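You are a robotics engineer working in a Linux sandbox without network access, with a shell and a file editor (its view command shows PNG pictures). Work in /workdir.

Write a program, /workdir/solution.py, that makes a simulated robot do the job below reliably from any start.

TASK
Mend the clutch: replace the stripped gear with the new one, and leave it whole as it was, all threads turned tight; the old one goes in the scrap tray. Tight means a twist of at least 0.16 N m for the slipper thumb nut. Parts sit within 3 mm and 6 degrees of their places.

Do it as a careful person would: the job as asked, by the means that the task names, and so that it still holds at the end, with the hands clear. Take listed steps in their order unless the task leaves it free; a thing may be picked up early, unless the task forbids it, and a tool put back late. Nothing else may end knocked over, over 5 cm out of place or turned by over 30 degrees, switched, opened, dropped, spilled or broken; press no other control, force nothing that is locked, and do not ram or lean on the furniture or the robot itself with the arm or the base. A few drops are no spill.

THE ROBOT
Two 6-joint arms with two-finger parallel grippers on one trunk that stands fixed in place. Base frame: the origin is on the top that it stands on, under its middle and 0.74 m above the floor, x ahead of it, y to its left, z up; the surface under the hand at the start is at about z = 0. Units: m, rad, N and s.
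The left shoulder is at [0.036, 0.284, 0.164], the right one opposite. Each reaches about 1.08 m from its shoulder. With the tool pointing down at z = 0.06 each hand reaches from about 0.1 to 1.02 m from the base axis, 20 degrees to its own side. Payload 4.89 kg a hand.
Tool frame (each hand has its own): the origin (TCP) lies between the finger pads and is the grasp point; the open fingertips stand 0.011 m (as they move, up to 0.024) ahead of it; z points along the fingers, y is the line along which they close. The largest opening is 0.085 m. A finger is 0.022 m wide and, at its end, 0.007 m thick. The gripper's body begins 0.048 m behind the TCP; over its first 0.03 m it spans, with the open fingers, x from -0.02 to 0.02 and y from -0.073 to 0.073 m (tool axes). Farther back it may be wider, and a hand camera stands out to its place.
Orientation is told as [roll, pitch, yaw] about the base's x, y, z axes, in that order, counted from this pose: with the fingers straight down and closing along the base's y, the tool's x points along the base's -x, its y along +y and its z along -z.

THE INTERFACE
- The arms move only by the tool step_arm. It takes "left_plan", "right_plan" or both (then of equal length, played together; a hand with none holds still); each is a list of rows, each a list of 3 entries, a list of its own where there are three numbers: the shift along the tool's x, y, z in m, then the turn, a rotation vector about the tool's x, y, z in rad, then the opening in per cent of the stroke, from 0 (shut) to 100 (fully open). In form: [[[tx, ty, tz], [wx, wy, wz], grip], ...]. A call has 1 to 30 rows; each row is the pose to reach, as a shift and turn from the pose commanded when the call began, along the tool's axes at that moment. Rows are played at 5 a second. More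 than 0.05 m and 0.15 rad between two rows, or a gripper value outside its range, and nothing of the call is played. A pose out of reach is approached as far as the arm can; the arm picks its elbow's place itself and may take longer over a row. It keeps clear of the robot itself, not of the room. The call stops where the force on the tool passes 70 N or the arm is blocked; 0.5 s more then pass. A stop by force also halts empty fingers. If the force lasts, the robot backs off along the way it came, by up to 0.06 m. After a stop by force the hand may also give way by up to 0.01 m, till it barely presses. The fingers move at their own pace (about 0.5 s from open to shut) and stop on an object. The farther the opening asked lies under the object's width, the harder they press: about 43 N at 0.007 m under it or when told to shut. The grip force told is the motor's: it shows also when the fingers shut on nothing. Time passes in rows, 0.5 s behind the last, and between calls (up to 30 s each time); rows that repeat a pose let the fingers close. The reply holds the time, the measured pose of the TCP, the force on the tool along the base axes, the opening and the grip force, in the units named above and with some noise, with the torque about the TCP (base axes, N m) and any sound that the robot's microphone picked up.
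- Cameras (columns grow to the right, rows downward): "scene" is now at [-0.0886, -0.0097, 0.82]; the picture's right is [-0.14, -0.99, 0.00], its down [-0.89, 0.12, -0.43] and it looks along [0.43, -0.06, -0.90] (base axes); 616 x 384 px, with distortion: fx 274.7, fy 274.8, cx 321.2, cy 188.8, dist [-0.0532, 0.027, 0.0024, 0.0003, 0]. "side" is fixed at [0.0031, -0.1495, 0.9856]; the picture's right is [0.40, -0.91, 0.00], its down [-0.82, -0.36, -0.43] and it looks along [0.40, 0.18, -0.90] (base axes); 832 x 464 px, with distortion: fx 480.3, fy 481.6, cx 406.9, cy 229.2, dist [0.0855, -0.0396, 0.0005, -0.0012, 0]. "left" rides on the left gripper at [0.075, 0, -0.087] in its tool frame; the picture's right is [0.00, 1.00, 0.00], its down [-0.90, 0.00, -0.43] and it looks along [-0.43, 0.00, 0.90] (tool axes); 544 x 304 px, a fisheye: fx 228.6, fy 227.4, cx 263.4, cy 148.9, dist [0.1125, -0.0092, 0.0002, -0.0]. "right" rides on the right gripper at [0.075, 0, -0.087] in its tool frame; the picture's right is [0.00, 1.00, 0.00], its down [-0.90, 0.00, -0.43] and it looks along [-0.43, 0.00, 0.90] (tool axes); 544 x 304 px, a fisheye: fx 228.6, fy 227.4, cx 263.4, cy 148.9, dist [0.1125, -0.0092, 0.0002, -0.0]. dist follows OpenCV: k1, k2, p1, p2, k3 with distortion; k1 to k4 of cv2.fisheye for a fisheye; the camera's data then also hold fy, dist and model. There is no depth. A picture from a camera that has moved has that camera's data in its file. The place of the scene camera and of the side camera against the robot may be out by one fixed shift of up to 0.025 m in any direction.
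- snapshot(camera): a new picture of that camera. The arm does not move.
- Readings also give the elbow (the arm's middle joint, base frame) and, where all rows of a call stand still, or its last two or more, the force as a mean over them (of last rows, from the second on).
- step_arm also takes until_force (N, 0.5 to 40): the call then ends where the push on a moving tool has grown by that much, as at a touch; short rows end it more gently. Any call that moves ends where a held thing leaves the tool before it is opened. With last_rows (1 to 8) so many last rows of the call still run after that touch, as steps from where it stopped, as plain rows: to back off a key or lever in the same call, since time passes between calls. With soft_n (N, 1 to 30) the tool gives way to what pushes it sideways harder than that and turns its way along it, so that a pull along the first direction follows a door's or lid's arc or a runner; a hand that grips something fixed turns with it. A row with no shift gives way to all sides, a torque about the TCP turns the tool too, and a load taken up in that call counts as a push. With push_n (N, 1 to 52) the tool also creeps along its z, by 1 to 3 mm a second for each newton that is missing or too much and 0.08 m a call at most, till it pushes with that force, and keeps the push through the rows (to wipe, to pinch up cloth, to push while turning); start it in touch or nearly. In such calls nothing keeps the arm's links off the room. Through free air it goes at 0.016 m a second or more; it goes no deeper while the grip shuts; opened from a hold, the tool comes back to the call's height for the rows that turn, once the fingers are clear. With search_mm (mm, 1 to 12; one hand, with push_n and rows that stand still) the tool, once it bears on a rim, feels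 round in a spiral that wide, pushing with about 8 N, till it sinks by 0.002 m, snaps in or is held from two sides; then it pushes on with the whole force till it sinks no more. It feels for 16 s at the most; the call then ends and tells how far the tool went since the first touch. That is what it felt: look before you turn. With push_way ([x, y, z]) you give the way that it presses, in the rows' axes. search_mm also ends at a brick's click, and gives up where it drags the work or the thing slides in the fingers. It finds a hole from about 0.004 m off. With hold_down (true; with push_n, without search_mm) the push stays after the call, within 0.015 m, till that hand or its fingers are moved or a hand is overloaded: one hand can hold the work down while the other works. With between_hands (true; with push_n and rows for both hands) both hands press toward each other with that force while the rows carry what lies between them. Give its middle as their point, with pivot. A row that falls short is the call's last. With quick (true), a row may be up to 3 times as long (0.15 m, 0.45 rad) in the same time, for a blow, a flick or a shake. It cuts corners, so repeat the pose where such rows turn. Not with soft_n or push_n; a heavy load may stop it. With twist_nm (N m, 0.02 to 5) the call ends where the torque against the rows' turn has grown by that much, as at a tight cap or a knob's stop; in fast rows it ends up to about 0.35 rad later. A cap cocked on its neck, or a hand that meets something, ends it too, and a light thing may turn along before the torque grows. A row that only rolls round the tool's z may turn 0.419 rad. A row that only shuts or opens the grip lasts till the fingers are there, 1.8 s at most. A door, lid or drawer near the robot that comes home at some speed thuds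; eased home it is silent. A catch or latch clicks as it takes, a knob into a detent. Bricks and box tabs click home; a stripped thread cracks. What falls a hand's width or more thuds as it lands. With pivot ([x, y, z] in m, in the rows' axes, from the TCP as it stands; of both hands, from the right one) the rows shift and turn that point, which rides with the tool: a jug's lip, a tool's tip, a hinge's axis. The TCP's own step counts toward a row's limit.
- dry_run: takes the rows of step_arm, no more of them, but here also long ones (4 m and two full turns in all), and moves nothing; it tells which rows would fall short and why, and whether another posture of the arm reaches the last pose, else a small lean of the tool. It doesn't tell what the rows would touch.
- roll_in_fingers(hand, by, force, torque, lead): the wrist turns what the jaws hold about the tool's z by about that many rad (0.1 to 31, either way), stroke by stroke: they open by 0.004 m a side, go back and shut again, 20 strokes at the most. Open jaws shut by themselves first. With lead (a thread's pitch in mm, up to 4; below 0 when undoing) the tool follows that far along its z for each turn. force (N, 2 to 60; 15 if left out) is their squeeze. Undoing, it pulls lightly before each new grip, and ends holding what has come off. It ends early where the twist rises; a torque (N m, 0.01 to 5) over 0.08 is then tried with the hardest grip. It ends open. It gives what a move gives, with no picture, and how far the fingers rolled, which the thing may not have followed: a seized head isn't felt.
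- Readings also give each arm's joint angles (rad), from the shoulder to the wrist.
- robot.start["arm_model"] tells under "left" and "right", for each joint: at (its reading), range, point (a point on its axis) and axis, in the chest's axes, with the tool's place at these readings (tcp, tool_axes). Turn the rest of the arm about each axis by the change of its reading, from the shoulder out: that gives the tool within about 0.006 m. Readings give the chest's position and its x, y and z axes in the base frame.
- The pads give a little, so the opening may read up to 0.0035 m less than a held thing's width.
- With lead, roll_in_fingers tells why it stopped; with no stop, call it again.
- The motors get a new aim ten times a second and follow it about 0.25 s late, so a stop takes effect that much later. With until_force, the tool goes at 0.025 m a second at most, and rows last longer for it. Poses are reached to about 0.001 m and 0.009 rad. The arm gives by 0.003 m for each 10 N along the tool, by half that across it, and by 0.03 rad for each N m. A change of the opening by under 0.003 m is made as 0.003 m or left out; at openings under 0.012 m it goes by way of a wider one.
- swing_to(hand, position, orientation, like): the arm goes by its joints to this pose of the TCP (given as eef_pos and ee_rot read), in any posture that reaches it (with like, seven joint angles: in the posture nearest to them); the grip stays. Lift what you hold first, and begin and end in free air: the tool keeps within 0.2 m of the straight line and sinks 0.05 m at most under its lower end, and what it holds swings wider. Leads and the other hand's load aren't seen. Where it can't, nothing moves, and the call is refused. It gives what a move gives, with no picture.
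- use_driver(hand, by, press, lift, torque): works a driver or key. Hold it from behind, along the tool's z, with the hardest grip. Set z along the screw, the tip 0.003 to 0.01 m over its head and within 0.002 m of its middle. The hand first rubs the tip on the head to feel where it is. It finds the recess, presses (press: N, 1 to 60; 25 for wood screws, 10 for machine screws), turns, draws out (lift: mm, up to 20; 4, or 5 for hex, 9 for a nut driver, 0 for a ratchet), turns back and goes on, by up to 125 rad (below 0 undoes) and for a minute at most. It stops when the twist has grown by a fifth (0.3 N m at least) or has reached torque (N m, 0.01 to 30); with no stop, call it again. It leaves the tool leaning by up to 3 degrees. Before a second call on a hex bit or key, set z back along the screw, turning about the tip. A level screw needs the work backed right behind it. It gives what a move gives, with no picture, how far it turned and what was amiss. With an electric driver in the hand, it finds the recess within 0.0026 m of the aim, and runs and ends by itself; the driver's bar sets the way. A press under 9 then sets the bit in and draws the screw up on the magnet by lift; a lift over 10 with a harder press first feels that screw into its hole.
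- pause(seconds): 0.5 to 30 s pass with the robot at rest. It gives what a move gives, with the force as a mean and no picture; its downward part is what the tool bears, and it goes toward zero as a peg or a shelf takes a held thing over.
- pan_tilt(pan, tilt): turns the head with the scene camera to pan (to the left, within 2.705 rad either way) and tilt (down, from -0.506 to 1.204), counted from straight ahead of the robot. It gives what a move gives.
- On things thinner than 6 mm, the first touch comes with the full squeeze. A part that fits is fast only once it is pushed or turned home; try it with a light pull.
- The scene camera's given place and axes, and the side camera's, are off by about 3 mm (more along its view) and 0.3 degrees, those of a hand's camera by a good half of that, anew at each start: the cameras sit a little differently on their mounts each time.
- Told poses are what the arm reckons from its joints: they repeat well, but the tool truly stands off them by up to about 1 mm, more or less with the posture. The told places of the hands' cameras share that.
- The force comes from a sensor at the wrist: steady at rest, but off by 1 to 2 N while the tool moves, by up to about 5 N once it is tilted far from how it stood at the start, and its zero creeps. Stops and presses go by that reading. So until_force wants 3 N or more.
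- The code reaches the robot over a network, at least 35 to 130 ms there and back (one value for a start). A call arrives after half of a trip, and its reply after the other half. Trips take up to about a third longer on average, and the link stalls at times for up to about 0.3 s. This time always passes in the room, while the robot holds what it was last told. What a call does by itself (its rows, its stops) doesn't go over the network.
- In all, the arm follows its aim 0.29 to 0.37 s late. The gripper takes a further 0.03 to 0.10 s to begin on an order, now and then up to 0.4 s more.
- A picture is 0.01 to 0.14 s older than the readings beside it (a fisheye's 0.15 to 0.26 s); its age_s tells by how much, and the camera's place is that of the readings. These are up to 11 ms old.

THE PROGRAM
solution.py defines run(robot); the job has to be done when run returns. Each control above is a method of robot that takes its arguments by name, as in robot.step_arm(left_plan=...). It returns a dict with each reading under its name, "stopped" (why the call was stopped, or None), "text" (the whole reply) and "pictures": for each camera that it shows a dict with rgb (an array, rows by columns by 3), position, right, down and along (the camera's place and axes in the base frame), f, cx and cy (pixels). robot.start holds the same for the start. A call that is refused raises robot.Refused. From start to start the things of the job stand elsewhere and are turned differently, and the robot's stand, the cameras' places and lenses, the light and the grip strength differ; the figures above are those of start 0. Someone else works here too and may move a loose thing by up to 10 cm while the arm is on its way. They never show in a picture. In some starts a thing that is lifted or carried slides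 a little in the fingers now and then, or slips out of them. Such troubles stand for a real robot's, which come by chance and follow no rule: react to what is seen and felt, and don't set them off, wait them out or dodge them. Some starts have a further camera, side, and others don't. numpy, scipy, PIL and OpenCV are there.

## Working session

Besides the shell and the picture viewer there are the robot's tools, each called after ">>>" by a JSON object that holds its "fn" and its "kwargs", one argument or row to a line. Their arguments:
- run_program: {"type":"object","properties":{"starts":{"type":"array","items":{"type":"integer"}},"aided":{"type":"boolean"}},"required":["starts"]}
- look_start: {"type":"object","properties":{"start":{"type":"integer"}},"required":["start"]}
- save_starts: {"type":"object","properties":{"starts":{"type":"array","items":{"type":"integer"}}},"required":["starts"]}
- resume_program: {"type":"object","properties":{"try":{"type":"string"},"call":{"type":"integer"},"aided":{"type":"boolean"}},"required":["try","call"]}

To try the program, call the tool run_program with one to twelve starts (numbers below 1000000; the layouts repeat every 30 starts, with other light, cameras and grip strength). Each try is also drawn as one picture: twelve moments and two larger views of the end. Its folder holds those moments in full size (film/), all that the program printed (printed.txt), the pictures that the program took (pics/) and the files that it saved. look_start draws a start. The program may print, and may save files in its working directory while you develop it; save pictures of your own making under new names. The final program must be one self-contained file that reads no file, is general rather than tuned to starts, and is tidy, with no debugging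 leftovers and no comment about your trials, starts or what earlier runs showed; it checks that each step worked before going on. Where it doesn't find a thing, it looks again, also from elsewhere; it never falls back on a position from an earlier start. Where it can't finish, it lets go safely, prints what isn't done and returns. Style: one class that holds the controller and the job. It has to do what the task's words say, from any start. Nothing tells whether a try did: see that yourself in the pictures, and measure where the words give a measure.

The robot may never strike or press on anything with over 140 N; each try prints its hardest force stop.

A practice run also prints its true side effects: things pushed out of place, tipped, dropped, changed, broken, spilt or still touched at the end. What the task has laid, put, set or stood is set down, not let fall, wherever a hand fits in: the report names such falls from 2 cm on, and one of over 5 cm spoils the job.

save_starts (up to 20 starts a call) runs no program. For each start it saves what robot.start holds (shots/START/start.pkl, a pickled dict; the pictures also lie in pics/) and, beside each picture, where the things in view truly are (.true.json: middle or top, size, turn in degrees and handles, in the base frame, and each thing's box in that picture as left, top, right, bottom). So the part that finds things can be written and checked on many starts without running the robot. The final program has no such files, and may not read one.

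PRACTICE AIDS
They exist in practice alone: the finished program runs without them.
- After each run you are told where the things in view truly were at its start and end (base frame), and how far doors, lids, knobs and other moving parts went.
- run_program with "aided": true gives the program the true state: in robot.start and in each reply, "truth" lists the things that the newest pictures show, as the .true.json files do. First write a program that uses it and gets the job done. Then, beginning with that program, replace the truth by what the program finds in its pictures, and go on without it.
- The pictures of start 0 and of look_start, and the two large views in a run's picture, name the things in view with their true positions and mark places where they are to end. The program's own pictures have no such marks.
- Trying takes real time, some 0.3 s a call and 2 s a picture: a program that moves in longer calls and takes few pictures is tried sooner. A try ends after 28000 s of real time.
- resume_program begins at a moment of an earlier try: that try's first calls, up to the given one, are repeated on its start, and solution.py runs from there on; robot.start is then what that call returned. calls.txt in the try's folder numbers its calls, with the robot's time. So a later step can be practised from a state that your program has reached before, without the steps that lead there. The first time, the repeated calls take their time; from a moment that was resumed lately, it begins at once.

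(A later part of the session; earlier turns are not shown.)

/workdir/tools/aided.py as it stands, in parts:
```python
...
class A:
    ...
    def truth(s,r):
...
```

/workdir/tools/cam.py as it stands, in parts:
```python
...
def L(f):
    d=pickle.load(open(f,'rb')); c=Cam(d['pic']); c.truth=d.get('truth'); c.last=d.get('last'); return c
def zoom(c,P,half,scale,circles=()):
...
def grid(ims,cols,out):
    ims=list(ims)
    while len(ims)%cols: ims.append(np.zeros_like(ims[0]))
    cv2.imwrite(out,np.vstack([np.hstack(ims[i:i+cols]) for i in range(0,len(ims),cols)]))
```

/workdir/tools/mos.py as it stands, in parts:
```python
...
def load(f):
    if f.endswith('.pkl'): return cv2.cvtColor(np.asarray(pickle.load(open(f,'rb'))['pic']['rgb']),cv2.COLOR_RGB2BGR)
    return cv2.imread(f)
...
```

```bash
cd /workdir && ls && cat tools/aided.py && cat tools/cam.py && cat tools/mos.py
```

```text
pics
runs
shots
solution.py
start0
tools
view
import numpy as np, cv2, pickle, sys
from scipy.spatial.transform import Rotation as Rot
R0=np.diag([-1.,1.,-1.])
def ori(yaw=0.): return Rot.from_euler('z',yaw).as_matrix()@R0
NAMES=['new gear','stripped gear','pressure plate','slipper coil','slipper thumb nut','scrap tray','gear board','clutch board']
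class Lost(Exception): pass
class A:
    def __init__(s,robot):
        s.r=robot; s.last=robot.start; s.n=0; s.T={}; s.held=None; s.rel=None
        s.aim={}; s.g={'left':100,'right':100}
        for h in s.g: s.sync(h)
        s.truth(robot.start)
    def meas(s,h='right'):
        q=s.last[h+'_joint angles']; y=s.last[h+'_ee_rot'][2]; e=(q[0]-q[6])*(1 if h=='right' else -1)
        return np.array(s.last[h+'_eef_pos']), y+2*np.pi*round((e-y)/2/np.pi), Rot.from_euler('xyz',s.last[h+'_ee_rot']).as_matrix()@R0
    def sync(s,h='right'): s.aim[h]=s.meas(h)
    def truth(s,r):
        for t in r.get('truth') or []:
            if t['name'] in NAMES and 'centre' in t:
                n=t['name']; o=s.T.get(n); s.T[n]=t
                if n==s.held:
                    p,y,R=s.meas(); rel=np.r_[R.T@(np.array(t['centre'])-p)*1000,t['tilt']]
                    if s.rel is None: s.rel=rel
                    if np.abs(rel-s.rel).max()>1.6: print('   ',s.n,'INHAND',n,rel.round(1),'t',s.last['clock']); s.rel=rel
                elif o and (np.abs(np.array(o['centre'])-t['centre']).max()>0.0015 or abs(o['tilt']-t['tilt'])>2): print('   ',s.n,'MOVED',n,o['centre'],o['yaw'],'->',t['centre'],t['yaw'],t['tilt'],'t',s.last['clock'],'hand',s.last['right_eef_pos'])
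    def call(s,name,**k):
        r=getattr(s.r,name)(**k); s.n+=1
        if 'left_eef_pos' in r: s.last=r
        ex=[l for l in r['text'].split('\n') if not l.startswith(('left','right','chest','head','clock','taken','fingers','strokes')) and 'as much as was asked' not in l]
        if ex: print('   ',s.n,name,ex)
        s.truth(r); return r
    def move(s,p,yaw=None,v=0.04,w=0.3,hold=0,g=None,h='right',**k):
        p0,y0,Rc=s.aim[h]; p=np.array(p,float); yaw=y0 if yaw is None else yaw
        if g is not None: s.g[h]=g/0.085*100
        n=int(max(1,np.ceil(np.linalg.norm(p-p0)/v),np.ceil(abs(yaw-y0)/0.13)))
        P=[(p0+(p-p0)*i/n,y0+(yaw-y0)*i/n) for i in range(1,n+1)]; P+=[P[-1]]*hold
        for i in range(0,len(P),30):
            p0,y0,Rc=s.aim[h]
            r=s.call('step_arm',**{h+'_plan':[[list(Rc.T@(a-p0)),list(Rot.from_matrix(Rc.T@ori(b)).as_rotvec()),s.g[h]] for a,b in P[i:i+30]]},**k)
            a,b=P[i:i+30][-1]; s.aim[h]=(a,b,ori(b))
            if r['stopped']:
                if 'as much as' in r['stopped']: s.aim[h]=(np.r_[a[:2],s.meas(h)[0][2]],b,ori(b))
                else: s.sync(h); raise Lost(r['stopped'])
                return r
        return r
    def fine(s,p,yaw=None,**k):
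        for i in range(3):
            s.move(p,yaw,hold=1,**k); a,b,R=s.aim['right']; m,_,mR=s.meas()
            e=np.round((m-a)/0.00115)*0.001; er=np.round(Rot.from_matrix(mR@R.T).as_rotvec()/0.011)*0.0087
            if not e.any() and not er.any(): return
            if np.abs(e).max()>0.01: raise Lost('short')
            s.aim['right']=(a+e,b,Rot.from_rotvec(er).as_matrix()@R)
    def grip(s,w): s.g['right']=w/0.085*100; s.call('step_arm',right_plan=[[[0,0,0],[0,0,0],s.g['right']]]*2)
    def snap(s,tag,cam='right'):
        r=s.call('snapshot',camera=cam)
        pickle.dump({'pic':r['pictures'][cam],'truth':dict(s.T),'last':{k:v for k,v in s.last.items() if k not in('pictures','truth')}},open(f'{s.n:03d}_{tag}.pkl','wb'))
    def pos(s,n): return np.array(s.T[n]['centre'])
    def pick(s,n,yaw):
        dz,wo,wc=G[n]; tag=n.split()[0 if 'gear' in n else -1]
        s.move([*s.pos(n)[:2],0.18],yaw,g=wo,hold=1); s.snap(tag+'_hi')
        s.move([*s.pos(n)[:2],0.18],yaw)
        s.move(s.pos(n)+[0,0,dz+0.04],hold=1,v=0.03); s.snap(tag+'_lo'); s.call('pause',seconds=1)
        if np.linalg.norm(s.pos(n)[:2]-s.meas()[0][:2])>0.004:
            s.move([*s.meas()[0][:2],0.18]); return s.pick(n,yaw)
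        s.fine(s.pos(n)+[0,0,dz],v=0.01); s.grip(wc); s.held=n; s.rel=None; s.snap(tag+'_grip'); (s.n,'gripped',n,s.last['right_gripper_width'],s.last['right_grip_force'],s.last['right_ft_force'])
    def lift(s):
        p=s.aim['right'][0]; s.move([*p[:2],p[2]+0.02 if p[2]<0.08 else 0.158],v=0.005); s.move([*p[:2],0.18],hold=1); s.snap(s.tag()+'_held')
    def tag(s): return s.held.split()[0 if 'gear' in s.held else -1]
    def put(s,xy,zc,yaw,shaft=False):
        n=s.held; dz,wo,wc=G[n]; tag=s.tag()
        s.move([*xy,0.18],yaw,hold=1); s.snap(tag+'_over')
        off=s.pos(n)-s.meas()[0]; off[:2]*=np.abs(off[:2])>0.0009; xy=np.array(xy)-off[:2]; z=zc-off[2]
        if shaft:
            s.fine([*xy,0.137-off[2]],v=0.01); s.snap(tag+'_tip')
            r=s.move([*xy,max(z-0.003,0.122-off[2])],v=0.001,until_force=7); print(s.n,'enter',s.meas()[0],s.last['right_ft_force'],s.pos(n))
            if s.T[n]['foot_top_z'][0]>0.1225:
                r=s.call('step_arm',right_plan=[[[0,0,0],[0,0,0],s.g['right']]]*3,push_n=8,search_mm=3); s.sync(); xy=s.aim['right'][0][:2]; print(s.n,'search',s.meas()[0],s.pos(n))
            if 'nut' in n: return
            r=s.move([*xy,z-0.004],v=0.002,until_force=10)
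        else:
            s.move([*xy,z+0.012],v=0.03); s.move([*xy,z-0.004],v=0.0015,until_force=3)
        print(s.n,'put',n,s.meas()[0],s.last['right_ft_force'],s.pos(n)); s.held=None; s.grip(wo)
        s.move([*xy,s.aim['right'][0][2]+0.04],v=0.01,hold=1); s.snap(tag+'_left'); s.move([*xy,0.18])
G={'new gear':(0.018,0.068,0.044),'stripped gear':(0.018,0.066,0.044),'pressure plate':(0.023,0.032,0.010),'slipper coil':(0.019,0.03,0.007),'slipper thumb nut':(0.019,0.04,0.017)}
def run(robot):
    sys.stdout=open('log.txt','w',buffering=1)
    s=A(robot)
    try:
        p=s.meas('left')[0]; s.move([p[0]-0.05,p[1],0.5],h='left')
        for a in np.arange(0.0,2.01,0.5): s.move([0.06+0.2*np.cos(a)-0.134*np.sin(a),0.42-0.2*np.sin(a)-0.134*np.cos(a),0.6],-a,h='left')
        p=s.meas()[0]; s.move([p[0]-0.03,p[1],0.42]); s.move([0.40,-0.25,0.45],0); s.call('pan_tilt',pan=0,tilt=1.2); s.snap('scene','scene')
        S=s.pos('stripped gear')[:2]; Y=np.pi/2
        s.move([S[0]+0.06,S[1],0.30],0,hold=1); s.snap('overview')
        s.move([*S,0.2],0,hold=1); s.snap('cal')
        for y in (0,np.pi,Y): s.move([*S,0.15],y,hold=1); s.snap('cal')
        s.pick('slipper thumb nut',Y)
        for i in range(3):
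            r=s.call('roll_in_fingers',hand='right',by=-25,lead=-1.0,force=30)
            if r['stopped'] and 'come off' in r['stopped']: break
        else: raise Lost('not off')
        s.sync(); s.lift(); s.put(S+[0.10,-0.075],0.006,2.0)
        s.pick('slipper coil',Y); s.lift(); s.put(S+[0.105,-0.03],0.008,2.0)
        s.pick('pressure plate',Y); s.lift(); s.put(S+[0.10,0.015],0.006,2.0)
        s.pick('stripped gear',Y); s.lift(); s.move([*s.pos('scrap tray')[:2],0.18],hold=1); s.snap('tray'); s.put(s.pos('scrap tray')[:2],0.008,Y)
        s.pick('new gear',Y); s.lift(); s.put(S,0.083,Y,True)
        s.pick('pressure plate',2.0); s.lift(); s.put(S,0.093,Y,True)
        s.pick('slipper coil',2.0); s.lift(); s.put(S,0.107,Y,True)
        s.pick('slipper thumb nut',2.0); s.lift(); s.put(S,0.127,Y,True)
        for i in range(3):
            r=s.call('roll_in_fingers',hand='right',by=25,lead=1.0,force=30,torque=0.3)
            if r['stopped']: break
        s.held=None; s.sync(); s.grip(0.06); s.move([*S,0.16],hold=1); s.snap('end'); s.move([*S,0.22])
    except Lost as e:
        print('LOST',e,s.last['right_gripper_width'],s.last['right_eef_pos']); s.snap('lost'); s.held=None; s.call('pause',seconds=3); s.snap('lost')
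        s.move([*s.meas()[0][:2],0.28],g=0.085,hold=1); s.snap('lost')
    for n in NAMES[:5]: print('END',n,s.T[n]['centre'],s.T[n]['yaw'],s.T[n]['tilt'])
import numpy as np, cv2, pickle
class Cam:
    def __init__(s,pic):
        s.rgb=np.asarray(pic['rgb']); s.p=np.array(pic['position'],float)
        R=np.array([pic['right'],pic['down'],pic['along']],float); u,_,vt=np.linalg.svd(R); s.R=u@vt
        s.f=np.array([pic['f'],pic.get('fy',pic['f'])]); s.c=np.array([pic['cx'],pic['cy']]); s.d=np.array(pic.get('dist',np.zeros(5)),float); s.fish=pic.get('model')=='fisheye'
        s.K=np.array([[s.f[0],0,s.c[0]],[0,s.f[1],s.c[1]],[0,0,1]])
    def proj(s,P):
        q=(np.asarray(P,float)-s.p)@s.R.T
        if s.fish:
            r=np.hypot(q[...,0],q[...,1])+1e-12; t=np.arctan2(r,q[...,2]); k=s.d
            td=t*(1+k[0]*t**2+k[1]*t**4+k[2]*t**6+k[3]*t**8)
            return q[...,:2]*(td/r)[...,None]*s.f+s.c
        x=q[...,0]/q[...,2]; y=q[...,1]/q[...,2]; r2=x*x+y*y; k1,k2,p1,p2,k3=s.d
        a=1+k1*r2+k2*r2**2+k3*r2**3
        return np.stack([x*a+2*p1*x*y+p2*(r2+2*x*x),y*a+p1*(r2+2*y*y)+2*p2*x*y],-1)*s.f+s.c
    def ray(s,uv):
        uv=np.asarray(uv,float).reshape(-1,1,2)
        n=(cv2.fisheye.undistortPoints(uv,s.K,s.d[:4]) if s.fish else cv2.undistortPoints(uv,s.K,s.d)).reshape(-1,2)
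        d=np.c_[n,np.ones(len(n))]@s.R
        return d/np.linalg.norm(d,axis=1)[:,None]
    def hit(s,uv,z):
        d=s.ray(uv); return s.p+d*((z-s.p[2])/d[:,2])[:,None]
    def ortho(s,c,z,half,res):
        a=np.arange(-half,half+res/2,res)
        X,Y=np.meshgrid(c[0]+a,c[1]+a,indexing='ij')
        uv=s.proj(np.stack([X,Y,np.full_like(X,z)],-1)).astype(np.float32)
        return cv2.remap(s.rgb,uv[...,0],uv[...,1],cv2.INTER_CUBIC)
def L(f):
    d=pickle.load(open(f,'rb')); c=Cam(d['pic']); c.truth=d.get('truth'); c.last=d.get('last'); return c
def zoom(c,P,half,scale,circles=()):
    uv=c.proj(P); x0,y0=int(uv[0]-half),int(uv[1]-half)
    M=np.array([[scale,0,-x0*scale],[0,scale,-y0*scale]],float)
    im=cv2.warpAffine(cv2.cvtColor(c.rgb,cv2.COLOR_RGB2BGR),M,(int(2*half*scale),)*2,flags=cv2.INTER_CUBIC)
    t=np.linspace(0,2*np.pi,48)
    for (x,y,z,r) in circles:
        q=(c.proj(np.c_[x+r*np.cos(t),y+r*np.sin(t),z+0*t])-[x0,y0])*scale
        for u in q: cv2.circle(im,(int(round(u[0])),int(round(u[1]))),1,(0,255,0),-1)
    return im
def grid(ims,cols,out):
    ims=list(ims)
    while len(ims)%cols: ims.append(np.zeros_like(ims[0]))
    cv2.imwrite(out,np.vstack([np.hstack(ims[i:i+cols]) for i in range(0,len(ims),cols)]))
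import sys, pickle, cv2, numpy as np, os
def load(f):
    if f.endswith('.pkl'): return cv2.cvtColor(np.asarray(pickle.load(open(f,'rb'))['pic']['rgb']),cv2.COLOR_RGB2BGR)
    return cv2.imread(f)
def mos(files,out,scale=1,cols=2,crop=None,rot=False):
    ims=[]
    for f in files:
        im=load(f) if isinstance(f,str) else f
        if crop: im=im[crop[1]:crop[3],crop[0]:crop[2]]
        if rot: im=im[::-1,::-1]
        im=cv2.resize(im,None,fx=scale,fy=scale,interpolation=cv2.INTER_CUBIC)
        if isinstance(f,str): cv2.putText(im,os.path.basename(f)[:-4],(4,14),0,0.5,(0,255,255),1)
        ims.append(im)
    while len(ims)%cols: ims.append(np.zeros_like(ims[0]))
    cv2.imwrite(out,np.vstack([np.hstack(ims[i:i+cols]) for i in range(0,len(ims),cols)]))
if __name__=='__main__':
    out,scale,cols,crop=sys.argv[1:5]
    mos(sys.argv[5:],out,float(scale),int(cols),None if crop=='-' else list(map(int,crop.split(','))))
```

```bash
cd /workdir && ls runs && ls runs/015_start3 && nproc && free -g && python3 -c "import cv2, scipy, numpy; print(cv2.__version__, scipy.__version__, numpy.__version__)"
```

```text
003_start0
004_start0
005_start0
006_start0
007_start0
008_start0
009_start0
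010_start0
011_start19
012_start19
013_start0
014_start1
014_start10
014_start13
014_start18
014_start19
014_start9
015_start11
015_start12
015_start14
015_start15
015_start16
015_start2
015_start3
015_start4
015_start5
015_start6
015_start7
015_start8
010_scene.pkl
012_overview.pkl
014_cal.pkl
016_cal.pkl
018_cal.pkl
020_cal.pkl
022_nut_hi.pkl
025_nut_lo.pkl
031_nut_grip.pkl
037_nut_held.pkl
039_nut_over.pkl
044_nut_left.pkl
047_coil_hi.pkl
050_coil_lo.pkl
054_coil_grip.pkl
057_coil_held.pkl
059_coil_over.pkl
064_coil_left.pkl
067_plate_hi.pkl
070_plate_lo.pkl
074_plate_grip.pkl
077_plate_held.pkl
079_plate_over.pkl
084_plate_left.pkl
087_stripped_hi.pkl
090_stripped_lo.pkl
094_stripped_grip.pkl
097_stripped_held.pkl
099_tray.pkl
101_stripped_over.pkl
106_stripped_left.pkl
109_new_hi.pkl
112_new_lo.pkl
116_new_grip.pkl
119_new_held.pkl
121_new_over.pkl
124_new_tip.pkl
129_new_left.pkl
132_plate_hi.pkl
135_plate_lo.pkl
139_plate_hi.pkl
142_plate_lo.pkl
146_plate_grip.pkl
149_plate_held.pkl
151_plate_over.pkl
154_plate_tip.pkl
159_plate_left.pkl
162_coil_hi.pkl
165_coil_lo.pkl
169_coil_grip.pkl
172_coil_held.pkl
174_coil_over.pkl
176_coil_tip.pkl
181_coil_left.pkl
184_nut_hi.pkl
187_nut_lo.pkl
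193_nut_grip.pkl
196_nut_held.pkl
198_nut_over.pkl
202_nut_tip.pkl
209_end.pkl
calls.txt
film
film.png
log.txt
pics
printed.txt
solution.py
2
               total        used        free      shared  buff/cache   available
Mem:               3           0           3           0           0           3
Swap:              0           0           0
4.12.0 1.16.1 2.3.5
```

```bash
cd /workdir && D=runs/015_start3 && python3 tools/mos.py view/a.png 1 3 - $D/012* $D/014* $D/016* $D/018* $D/020* $D/022* $D/025* $D/031* $D/037* $D/039* $D/044* $D/047* && python3 tools/mos.py view/b.png 2 1 - $D/010*
```

```text
(no output)
```

View /workdir/view/a.png

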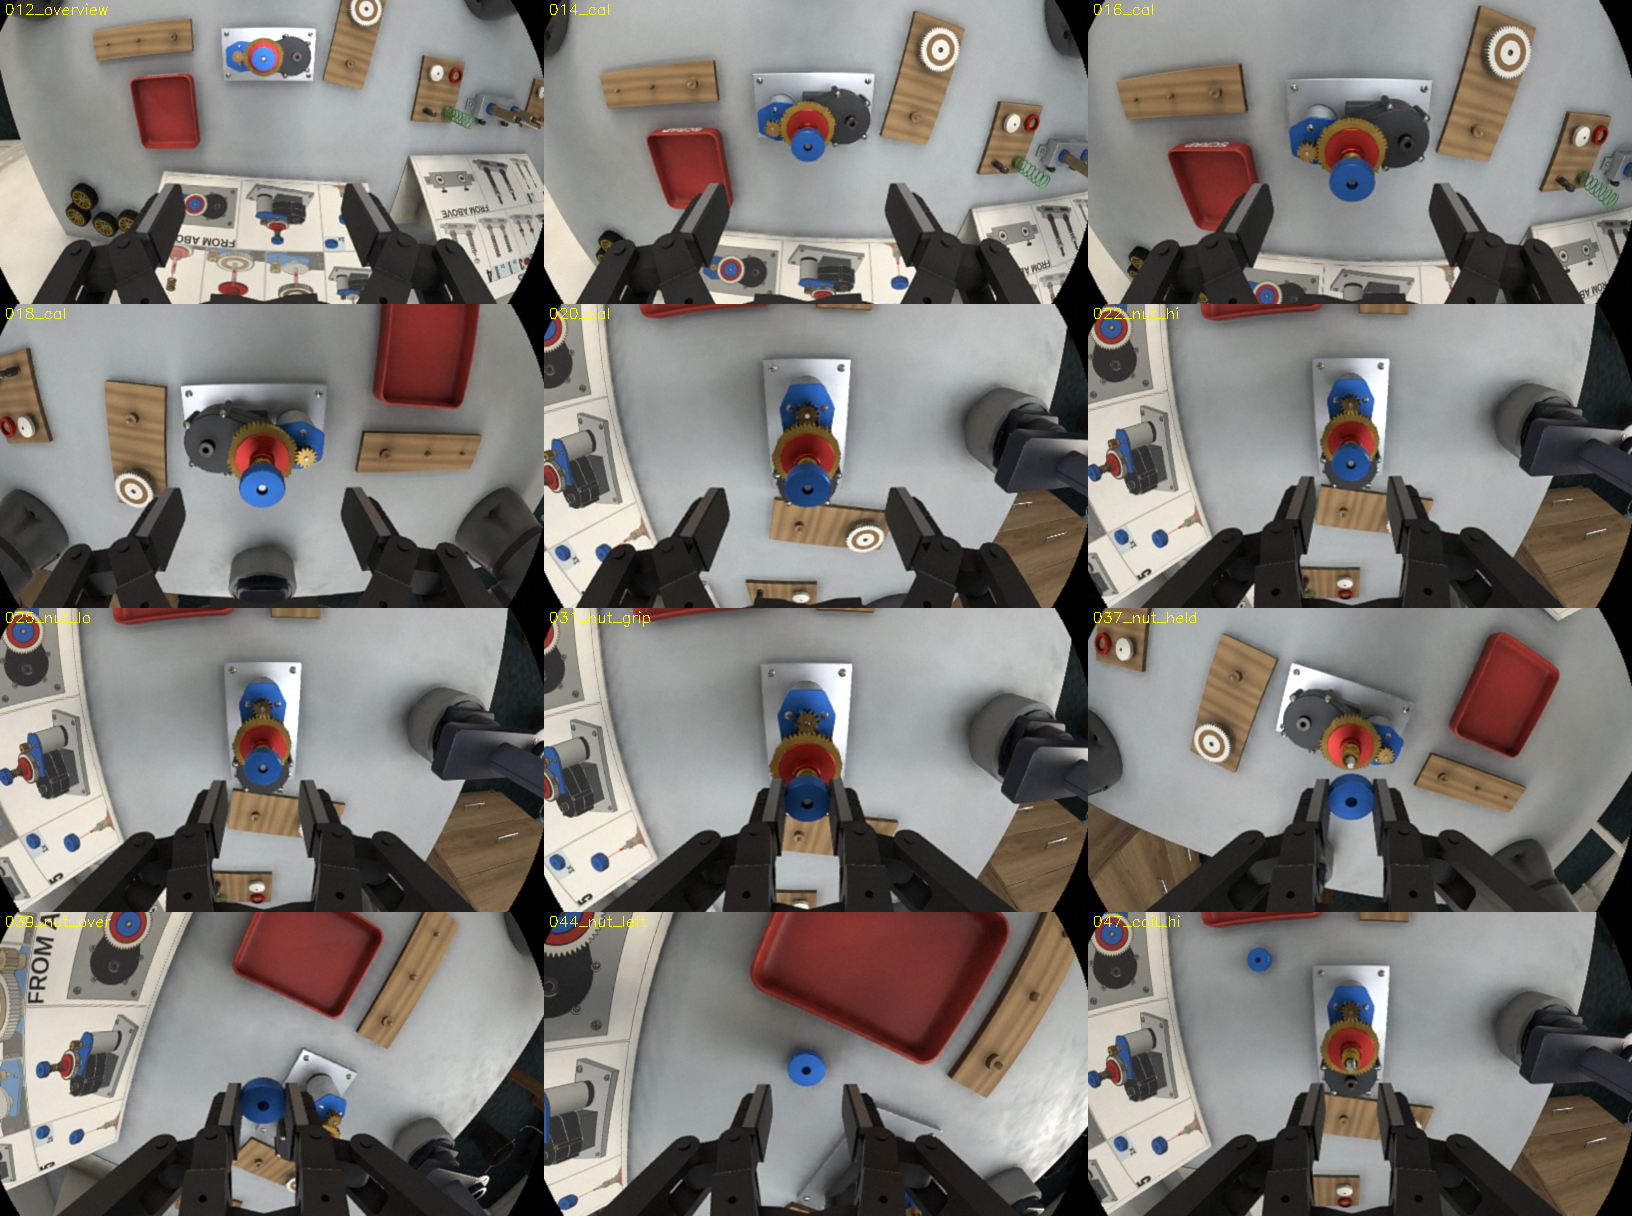

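View /workdir/view/b.png

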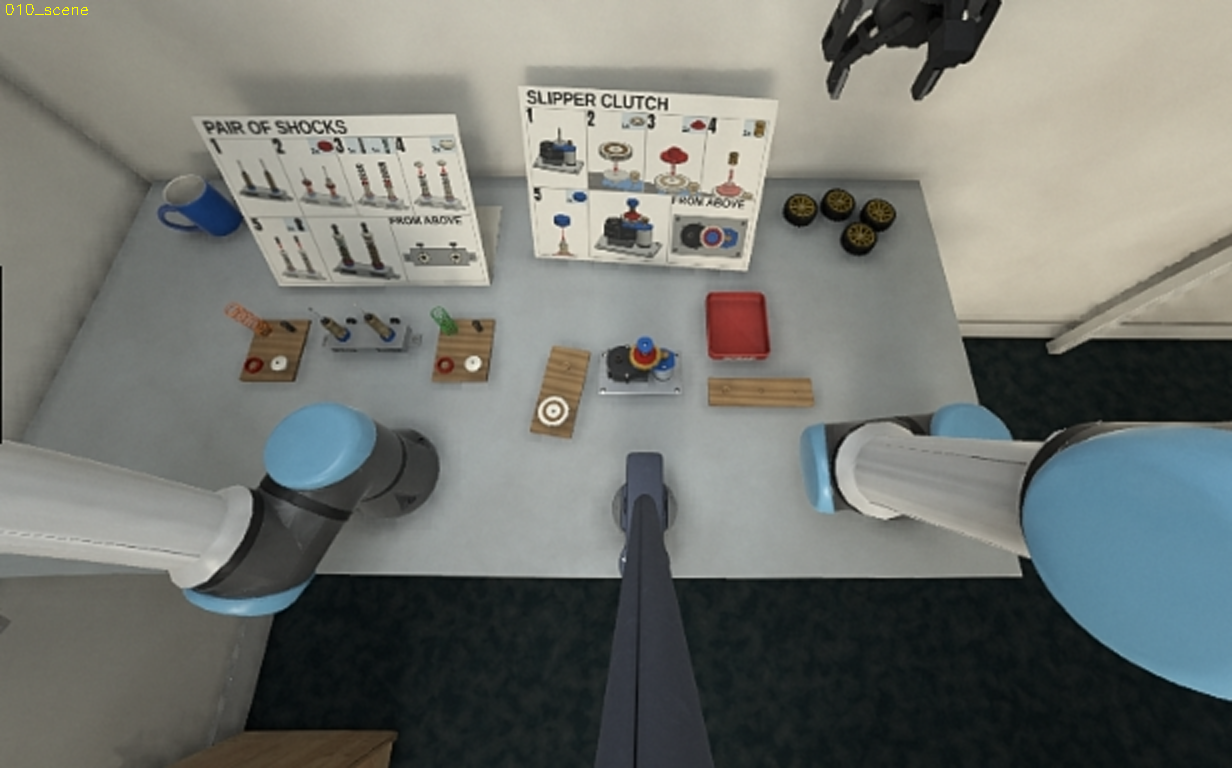

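```bash
cd /workdir && cat > tools/zo.py <<'E'
import sys,glob; sys.path.insert(0,'tools')
from cam import *
N={'nut':'slipper thumb nut','coil':'slipper coil','plate':'pressure plate','stripped':'stripped gear','new':'new gear'}
def crop(f,half=40,scale=3.3,name=None):
    c=L(f); t=f.split('/')[-1][4:-4]; k=name or t.split('_')[0]; n=N.get(k,N['nut'])
    if 'gear' in n: half*=1.6; scale/=1.6
    im=zoom(c,np.array(c.truth[n]['centre']),half,scale); im=cv2.resize(im,(264,264))
    cv2.putText(im,f.split('start')[-1][:-4],(2,12),0,0.45,(0,255,255),1); return im
if __name__=='__main__':
    grid([crop(f) for f in sys.argv[3:]],int(sys.argv[2]),sys.argv[1])
E
D=runs/015_start3; python3 tools/zo.py view/a.png 6 $(ls $D/*_{coil,plate}_*.pkl | grep -v over | head -24)
```

```text
(no output)
```

View /workdir/view/a.png

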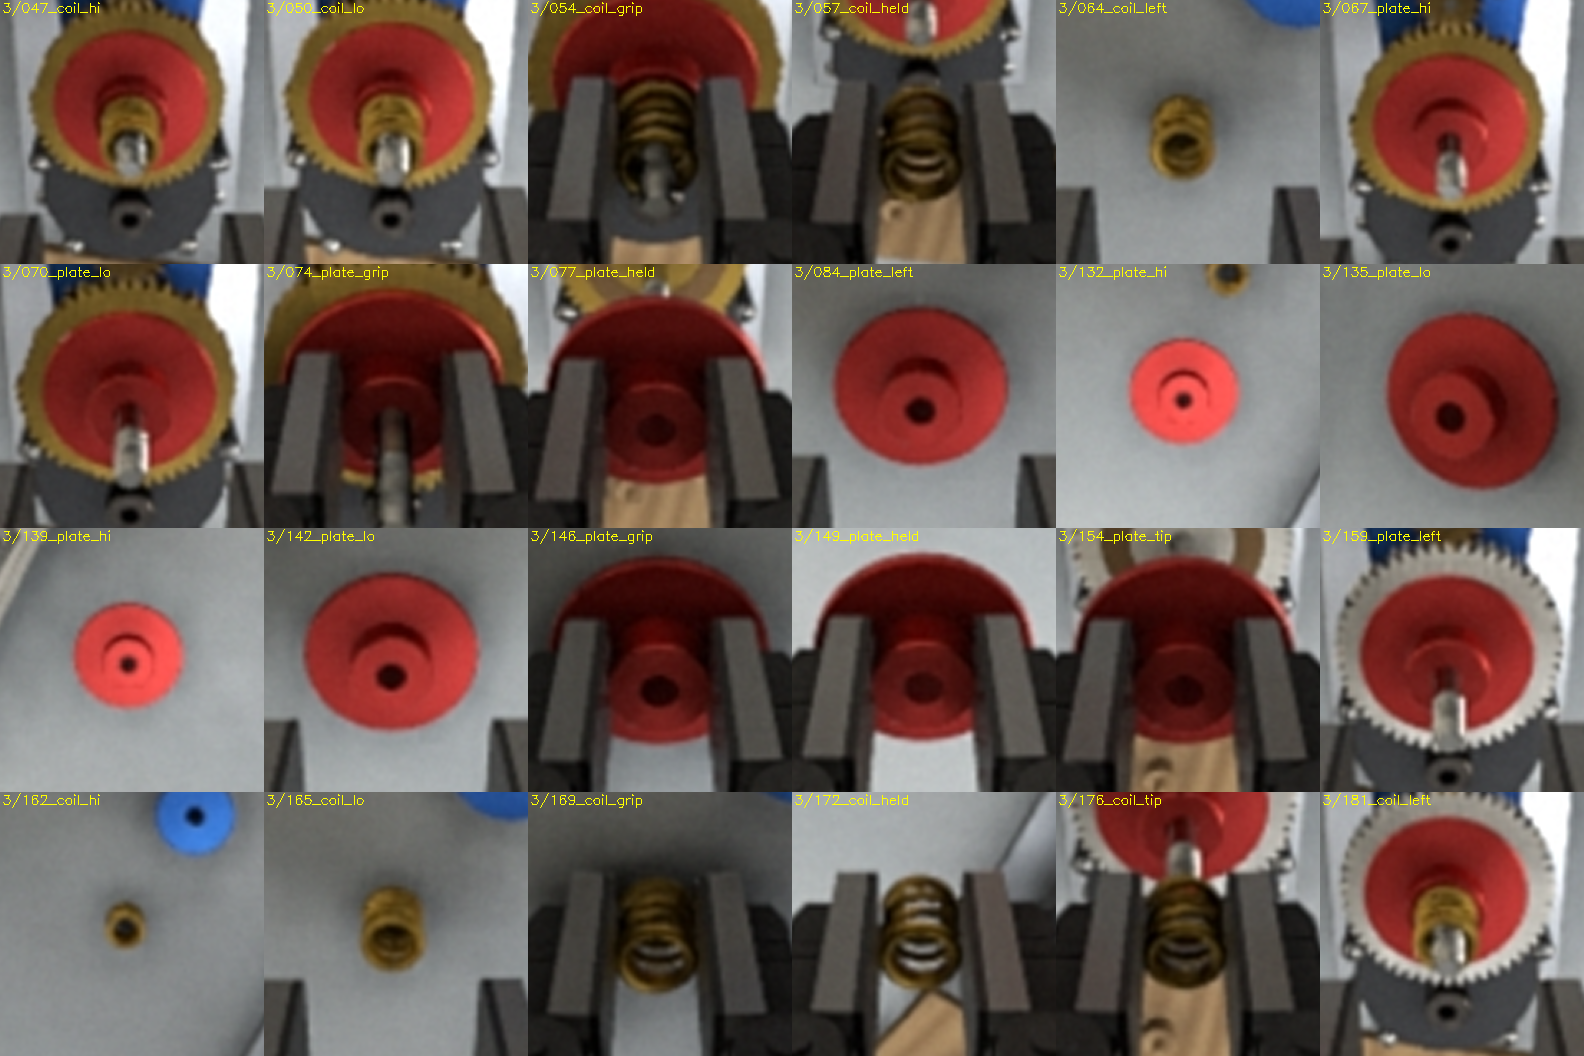

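```bash
cd /workdir && D=runs/015_start3; python3 tools/zo.py view/a.png 6 $(ls $D/*_{nut,new,stripped}_*.pkl $D/*_cal.pkl $D/*end.pkl| grep -v over | head -30)
```

```text
(no output)
```

View /workdir/view/a.png

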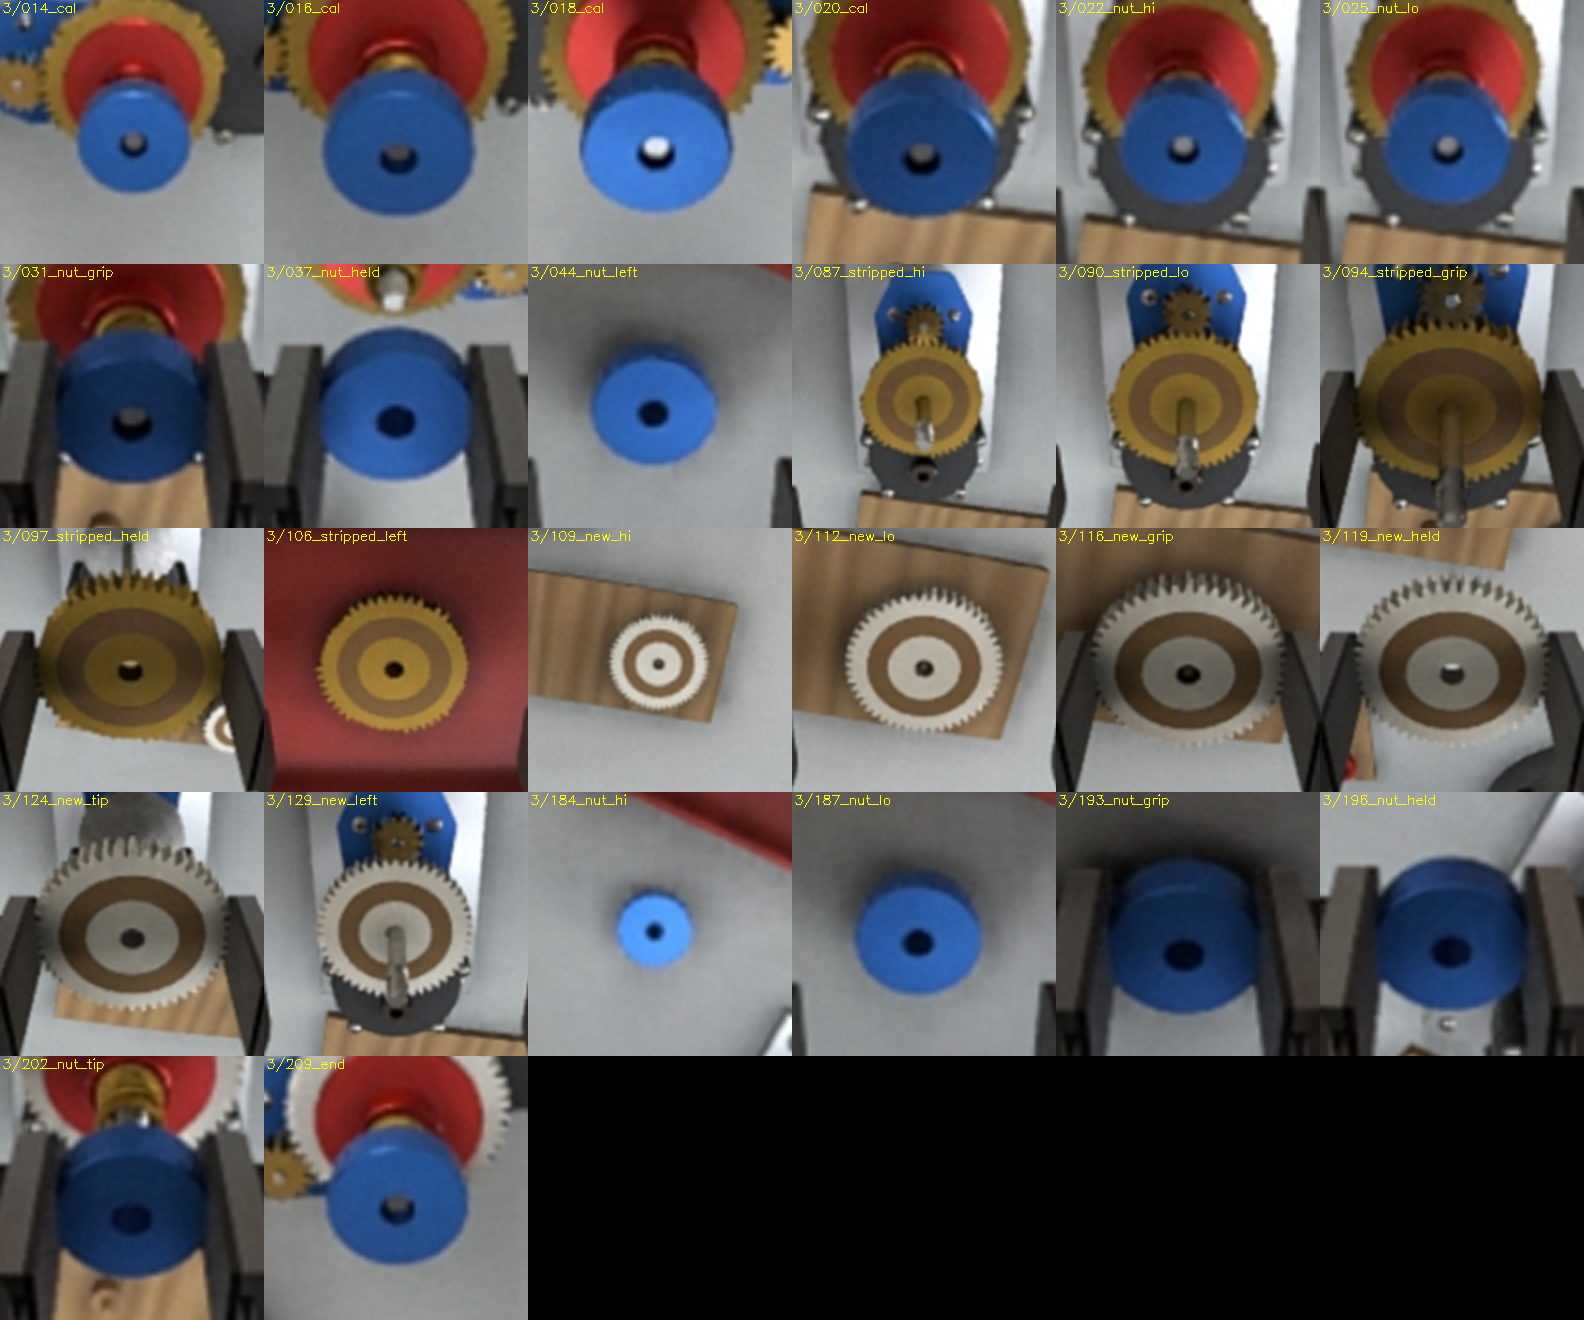

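```bash
cd /workdir && python3 tools/zo.py view/a.png 6 $(for d in runs/014* runs/015*; do ls $d/*_coil_grip.pkl 2>/dev/null| tail -1; done | head -12) $(for d in runs/014* runs/015*; do ls $d/*_nut_grip.pkl | tail -1; done | head -12); grep -h MOVED runs/01[45]*/log.txt | awk '{print}' | cut -c1-200 | head -70; python3 - <<'E'
import json,glob
f=sorted(glob.glob('shots/3/pics/*scene.true.json'))[0]
for t in json.load(open(f)): print(t)
E
```

```text
    146 MOVED pressure plate [0.191, 0.05, 0.113] -90.0 -> [0.19, 0.05, 0.093] -91.0 0 t 366.9 hand [0.1906, 0.0495, 0.1361]
    126 MOVED pressure plate [0.34, 0.065, 0.006] -65.0 -> [0.362, 0.142, 0.006] -66.0 0 t 357.6 hand [0.34, 0.0647, 0.0689]
    127 MOVED pressure plate [0.362, 0.142, 0.006] -66.0 -> [0.364, 0.15, 0.006] -66.0 0 t 357.6 hand [0.34, 0.0647, 0.0689]
    148 MOVED slipper coil [0.246, -0.081, 0.008] -65.0 -> [0.28, -0.129, 0.008] -65.0 0 t 364.6 hand [0.2463, -0.0808, 0.0666]
    149 MOVED slipper coil [0.28, -0.129, 0.008] -65.0 -> [0.281, -0.131, 0.008] -65.0 0 t 364.6 hand [0.2463, -0.0808, 0.0666]
    150 MOVED slipper coil [0.281, -0.131, 0.008] -65.0 -> [0.286, -0.138, 0.008] -65.0 0 t 367.8 hand [0.2814, -0.1307, 0.027]
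    150 MOVED slipper thumb nut [0.24, -0.125, 0.006] -65.0 -> [0.249, -0.131, 0.013] -96.0 82 t 367.8 hand [0.2814, -0.1307, 0.027]
    151 MOVED slipper thumb nut [0.249, -0.131, 0.013] -96.0 -> [0.25, -0.131, 0.012] -102.0 90 t 369.7 hand [0.2814, -0.1307, 0.027]
    151 MOVED pressure plate [0.24, -0.05, 0.113] -90.0 -> [0.24, -0.05, 0.093] -91.0 0 t 376.3 hand [0.2406, -0.0495, 0.1356]
    128 MOVED new gear [0.24, 0.001, 0.127] -91.0 -> [0.24, 0.0, 0.083] -89.0 0 t 352.9 hand [0.2403, 0.0003, 0.1443]
    116 MOVED gear board [0.339, 0.145, 0.011] -116.0 -> [0.337, 0.146, 0.011] -116.0 0 t 336.1 hand [0.2983, 0.1645, 0.0374]
    151 MOVED pressure plate [0.239, 0.05, 0.113] -90.0 -> [0.24, 0.05, 0.093] -90.0 0 t 383.0 hand [0.24, 0.051, 0.1356]
    126 MOVED new gear [0.19, 0.0, 0.113] -56.0 -> [0.19, 0.0, 0.083] -57.0 0 t 351.6 hand [0.1901, 0.0005, 0.1311]
    161 MOVED slipper coil [0.295, 0.021, 0.008] -65.0 -> [0.334, -0.004, 0.008] -67.0 0 t 390.0 hand [0.2952, 0.0215, 0.0669]
    162 MOVED slipper coil [0.334, -0.004, 0.008] -67.0 -> [0.344, -0.01, 0.008] -69.0 0 t 390.0 hand [0.2952, 0.0215, 0.0669]
    163 MOVED slipper coil [0.344, -0.01, 0.008] -69.0 -> [0.366, -0.025, 0.008] -68.0 0 t 391.8 hand [0.2952, 0.0215, 0.0671]
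    134 MOVED pressure plate [0.34, 0.016, 0.006] -65.0 -> [0.421, 0.012, 0.006] -65.0 0 t 357.0 hand [0.3401, 0.0157, 0.069]
    135 MOVED pressure plate [0.421, 0.012, 0.006] -65.0 -> [0.425, 0.012, 0.006] -66.0 0 t 357.0 hand [0.3401, 0.0157, 0.069]
    155 MOVED slipper coil [0.345, 0.02, 0.008] -65.0 -> [0.386, -0.026, 0.008] -67.0 0 t 383.2 hand [0.3444, 0.0197, 0.0665]
    157 MOVED slipper coil [0.387, -0.027, 0.008] -67.0 -> [0.399, -0.041, 0.008] -67.0 0 t 384.9 hand [0.3444, 0.0197, 0.0667]
time_s
things
```

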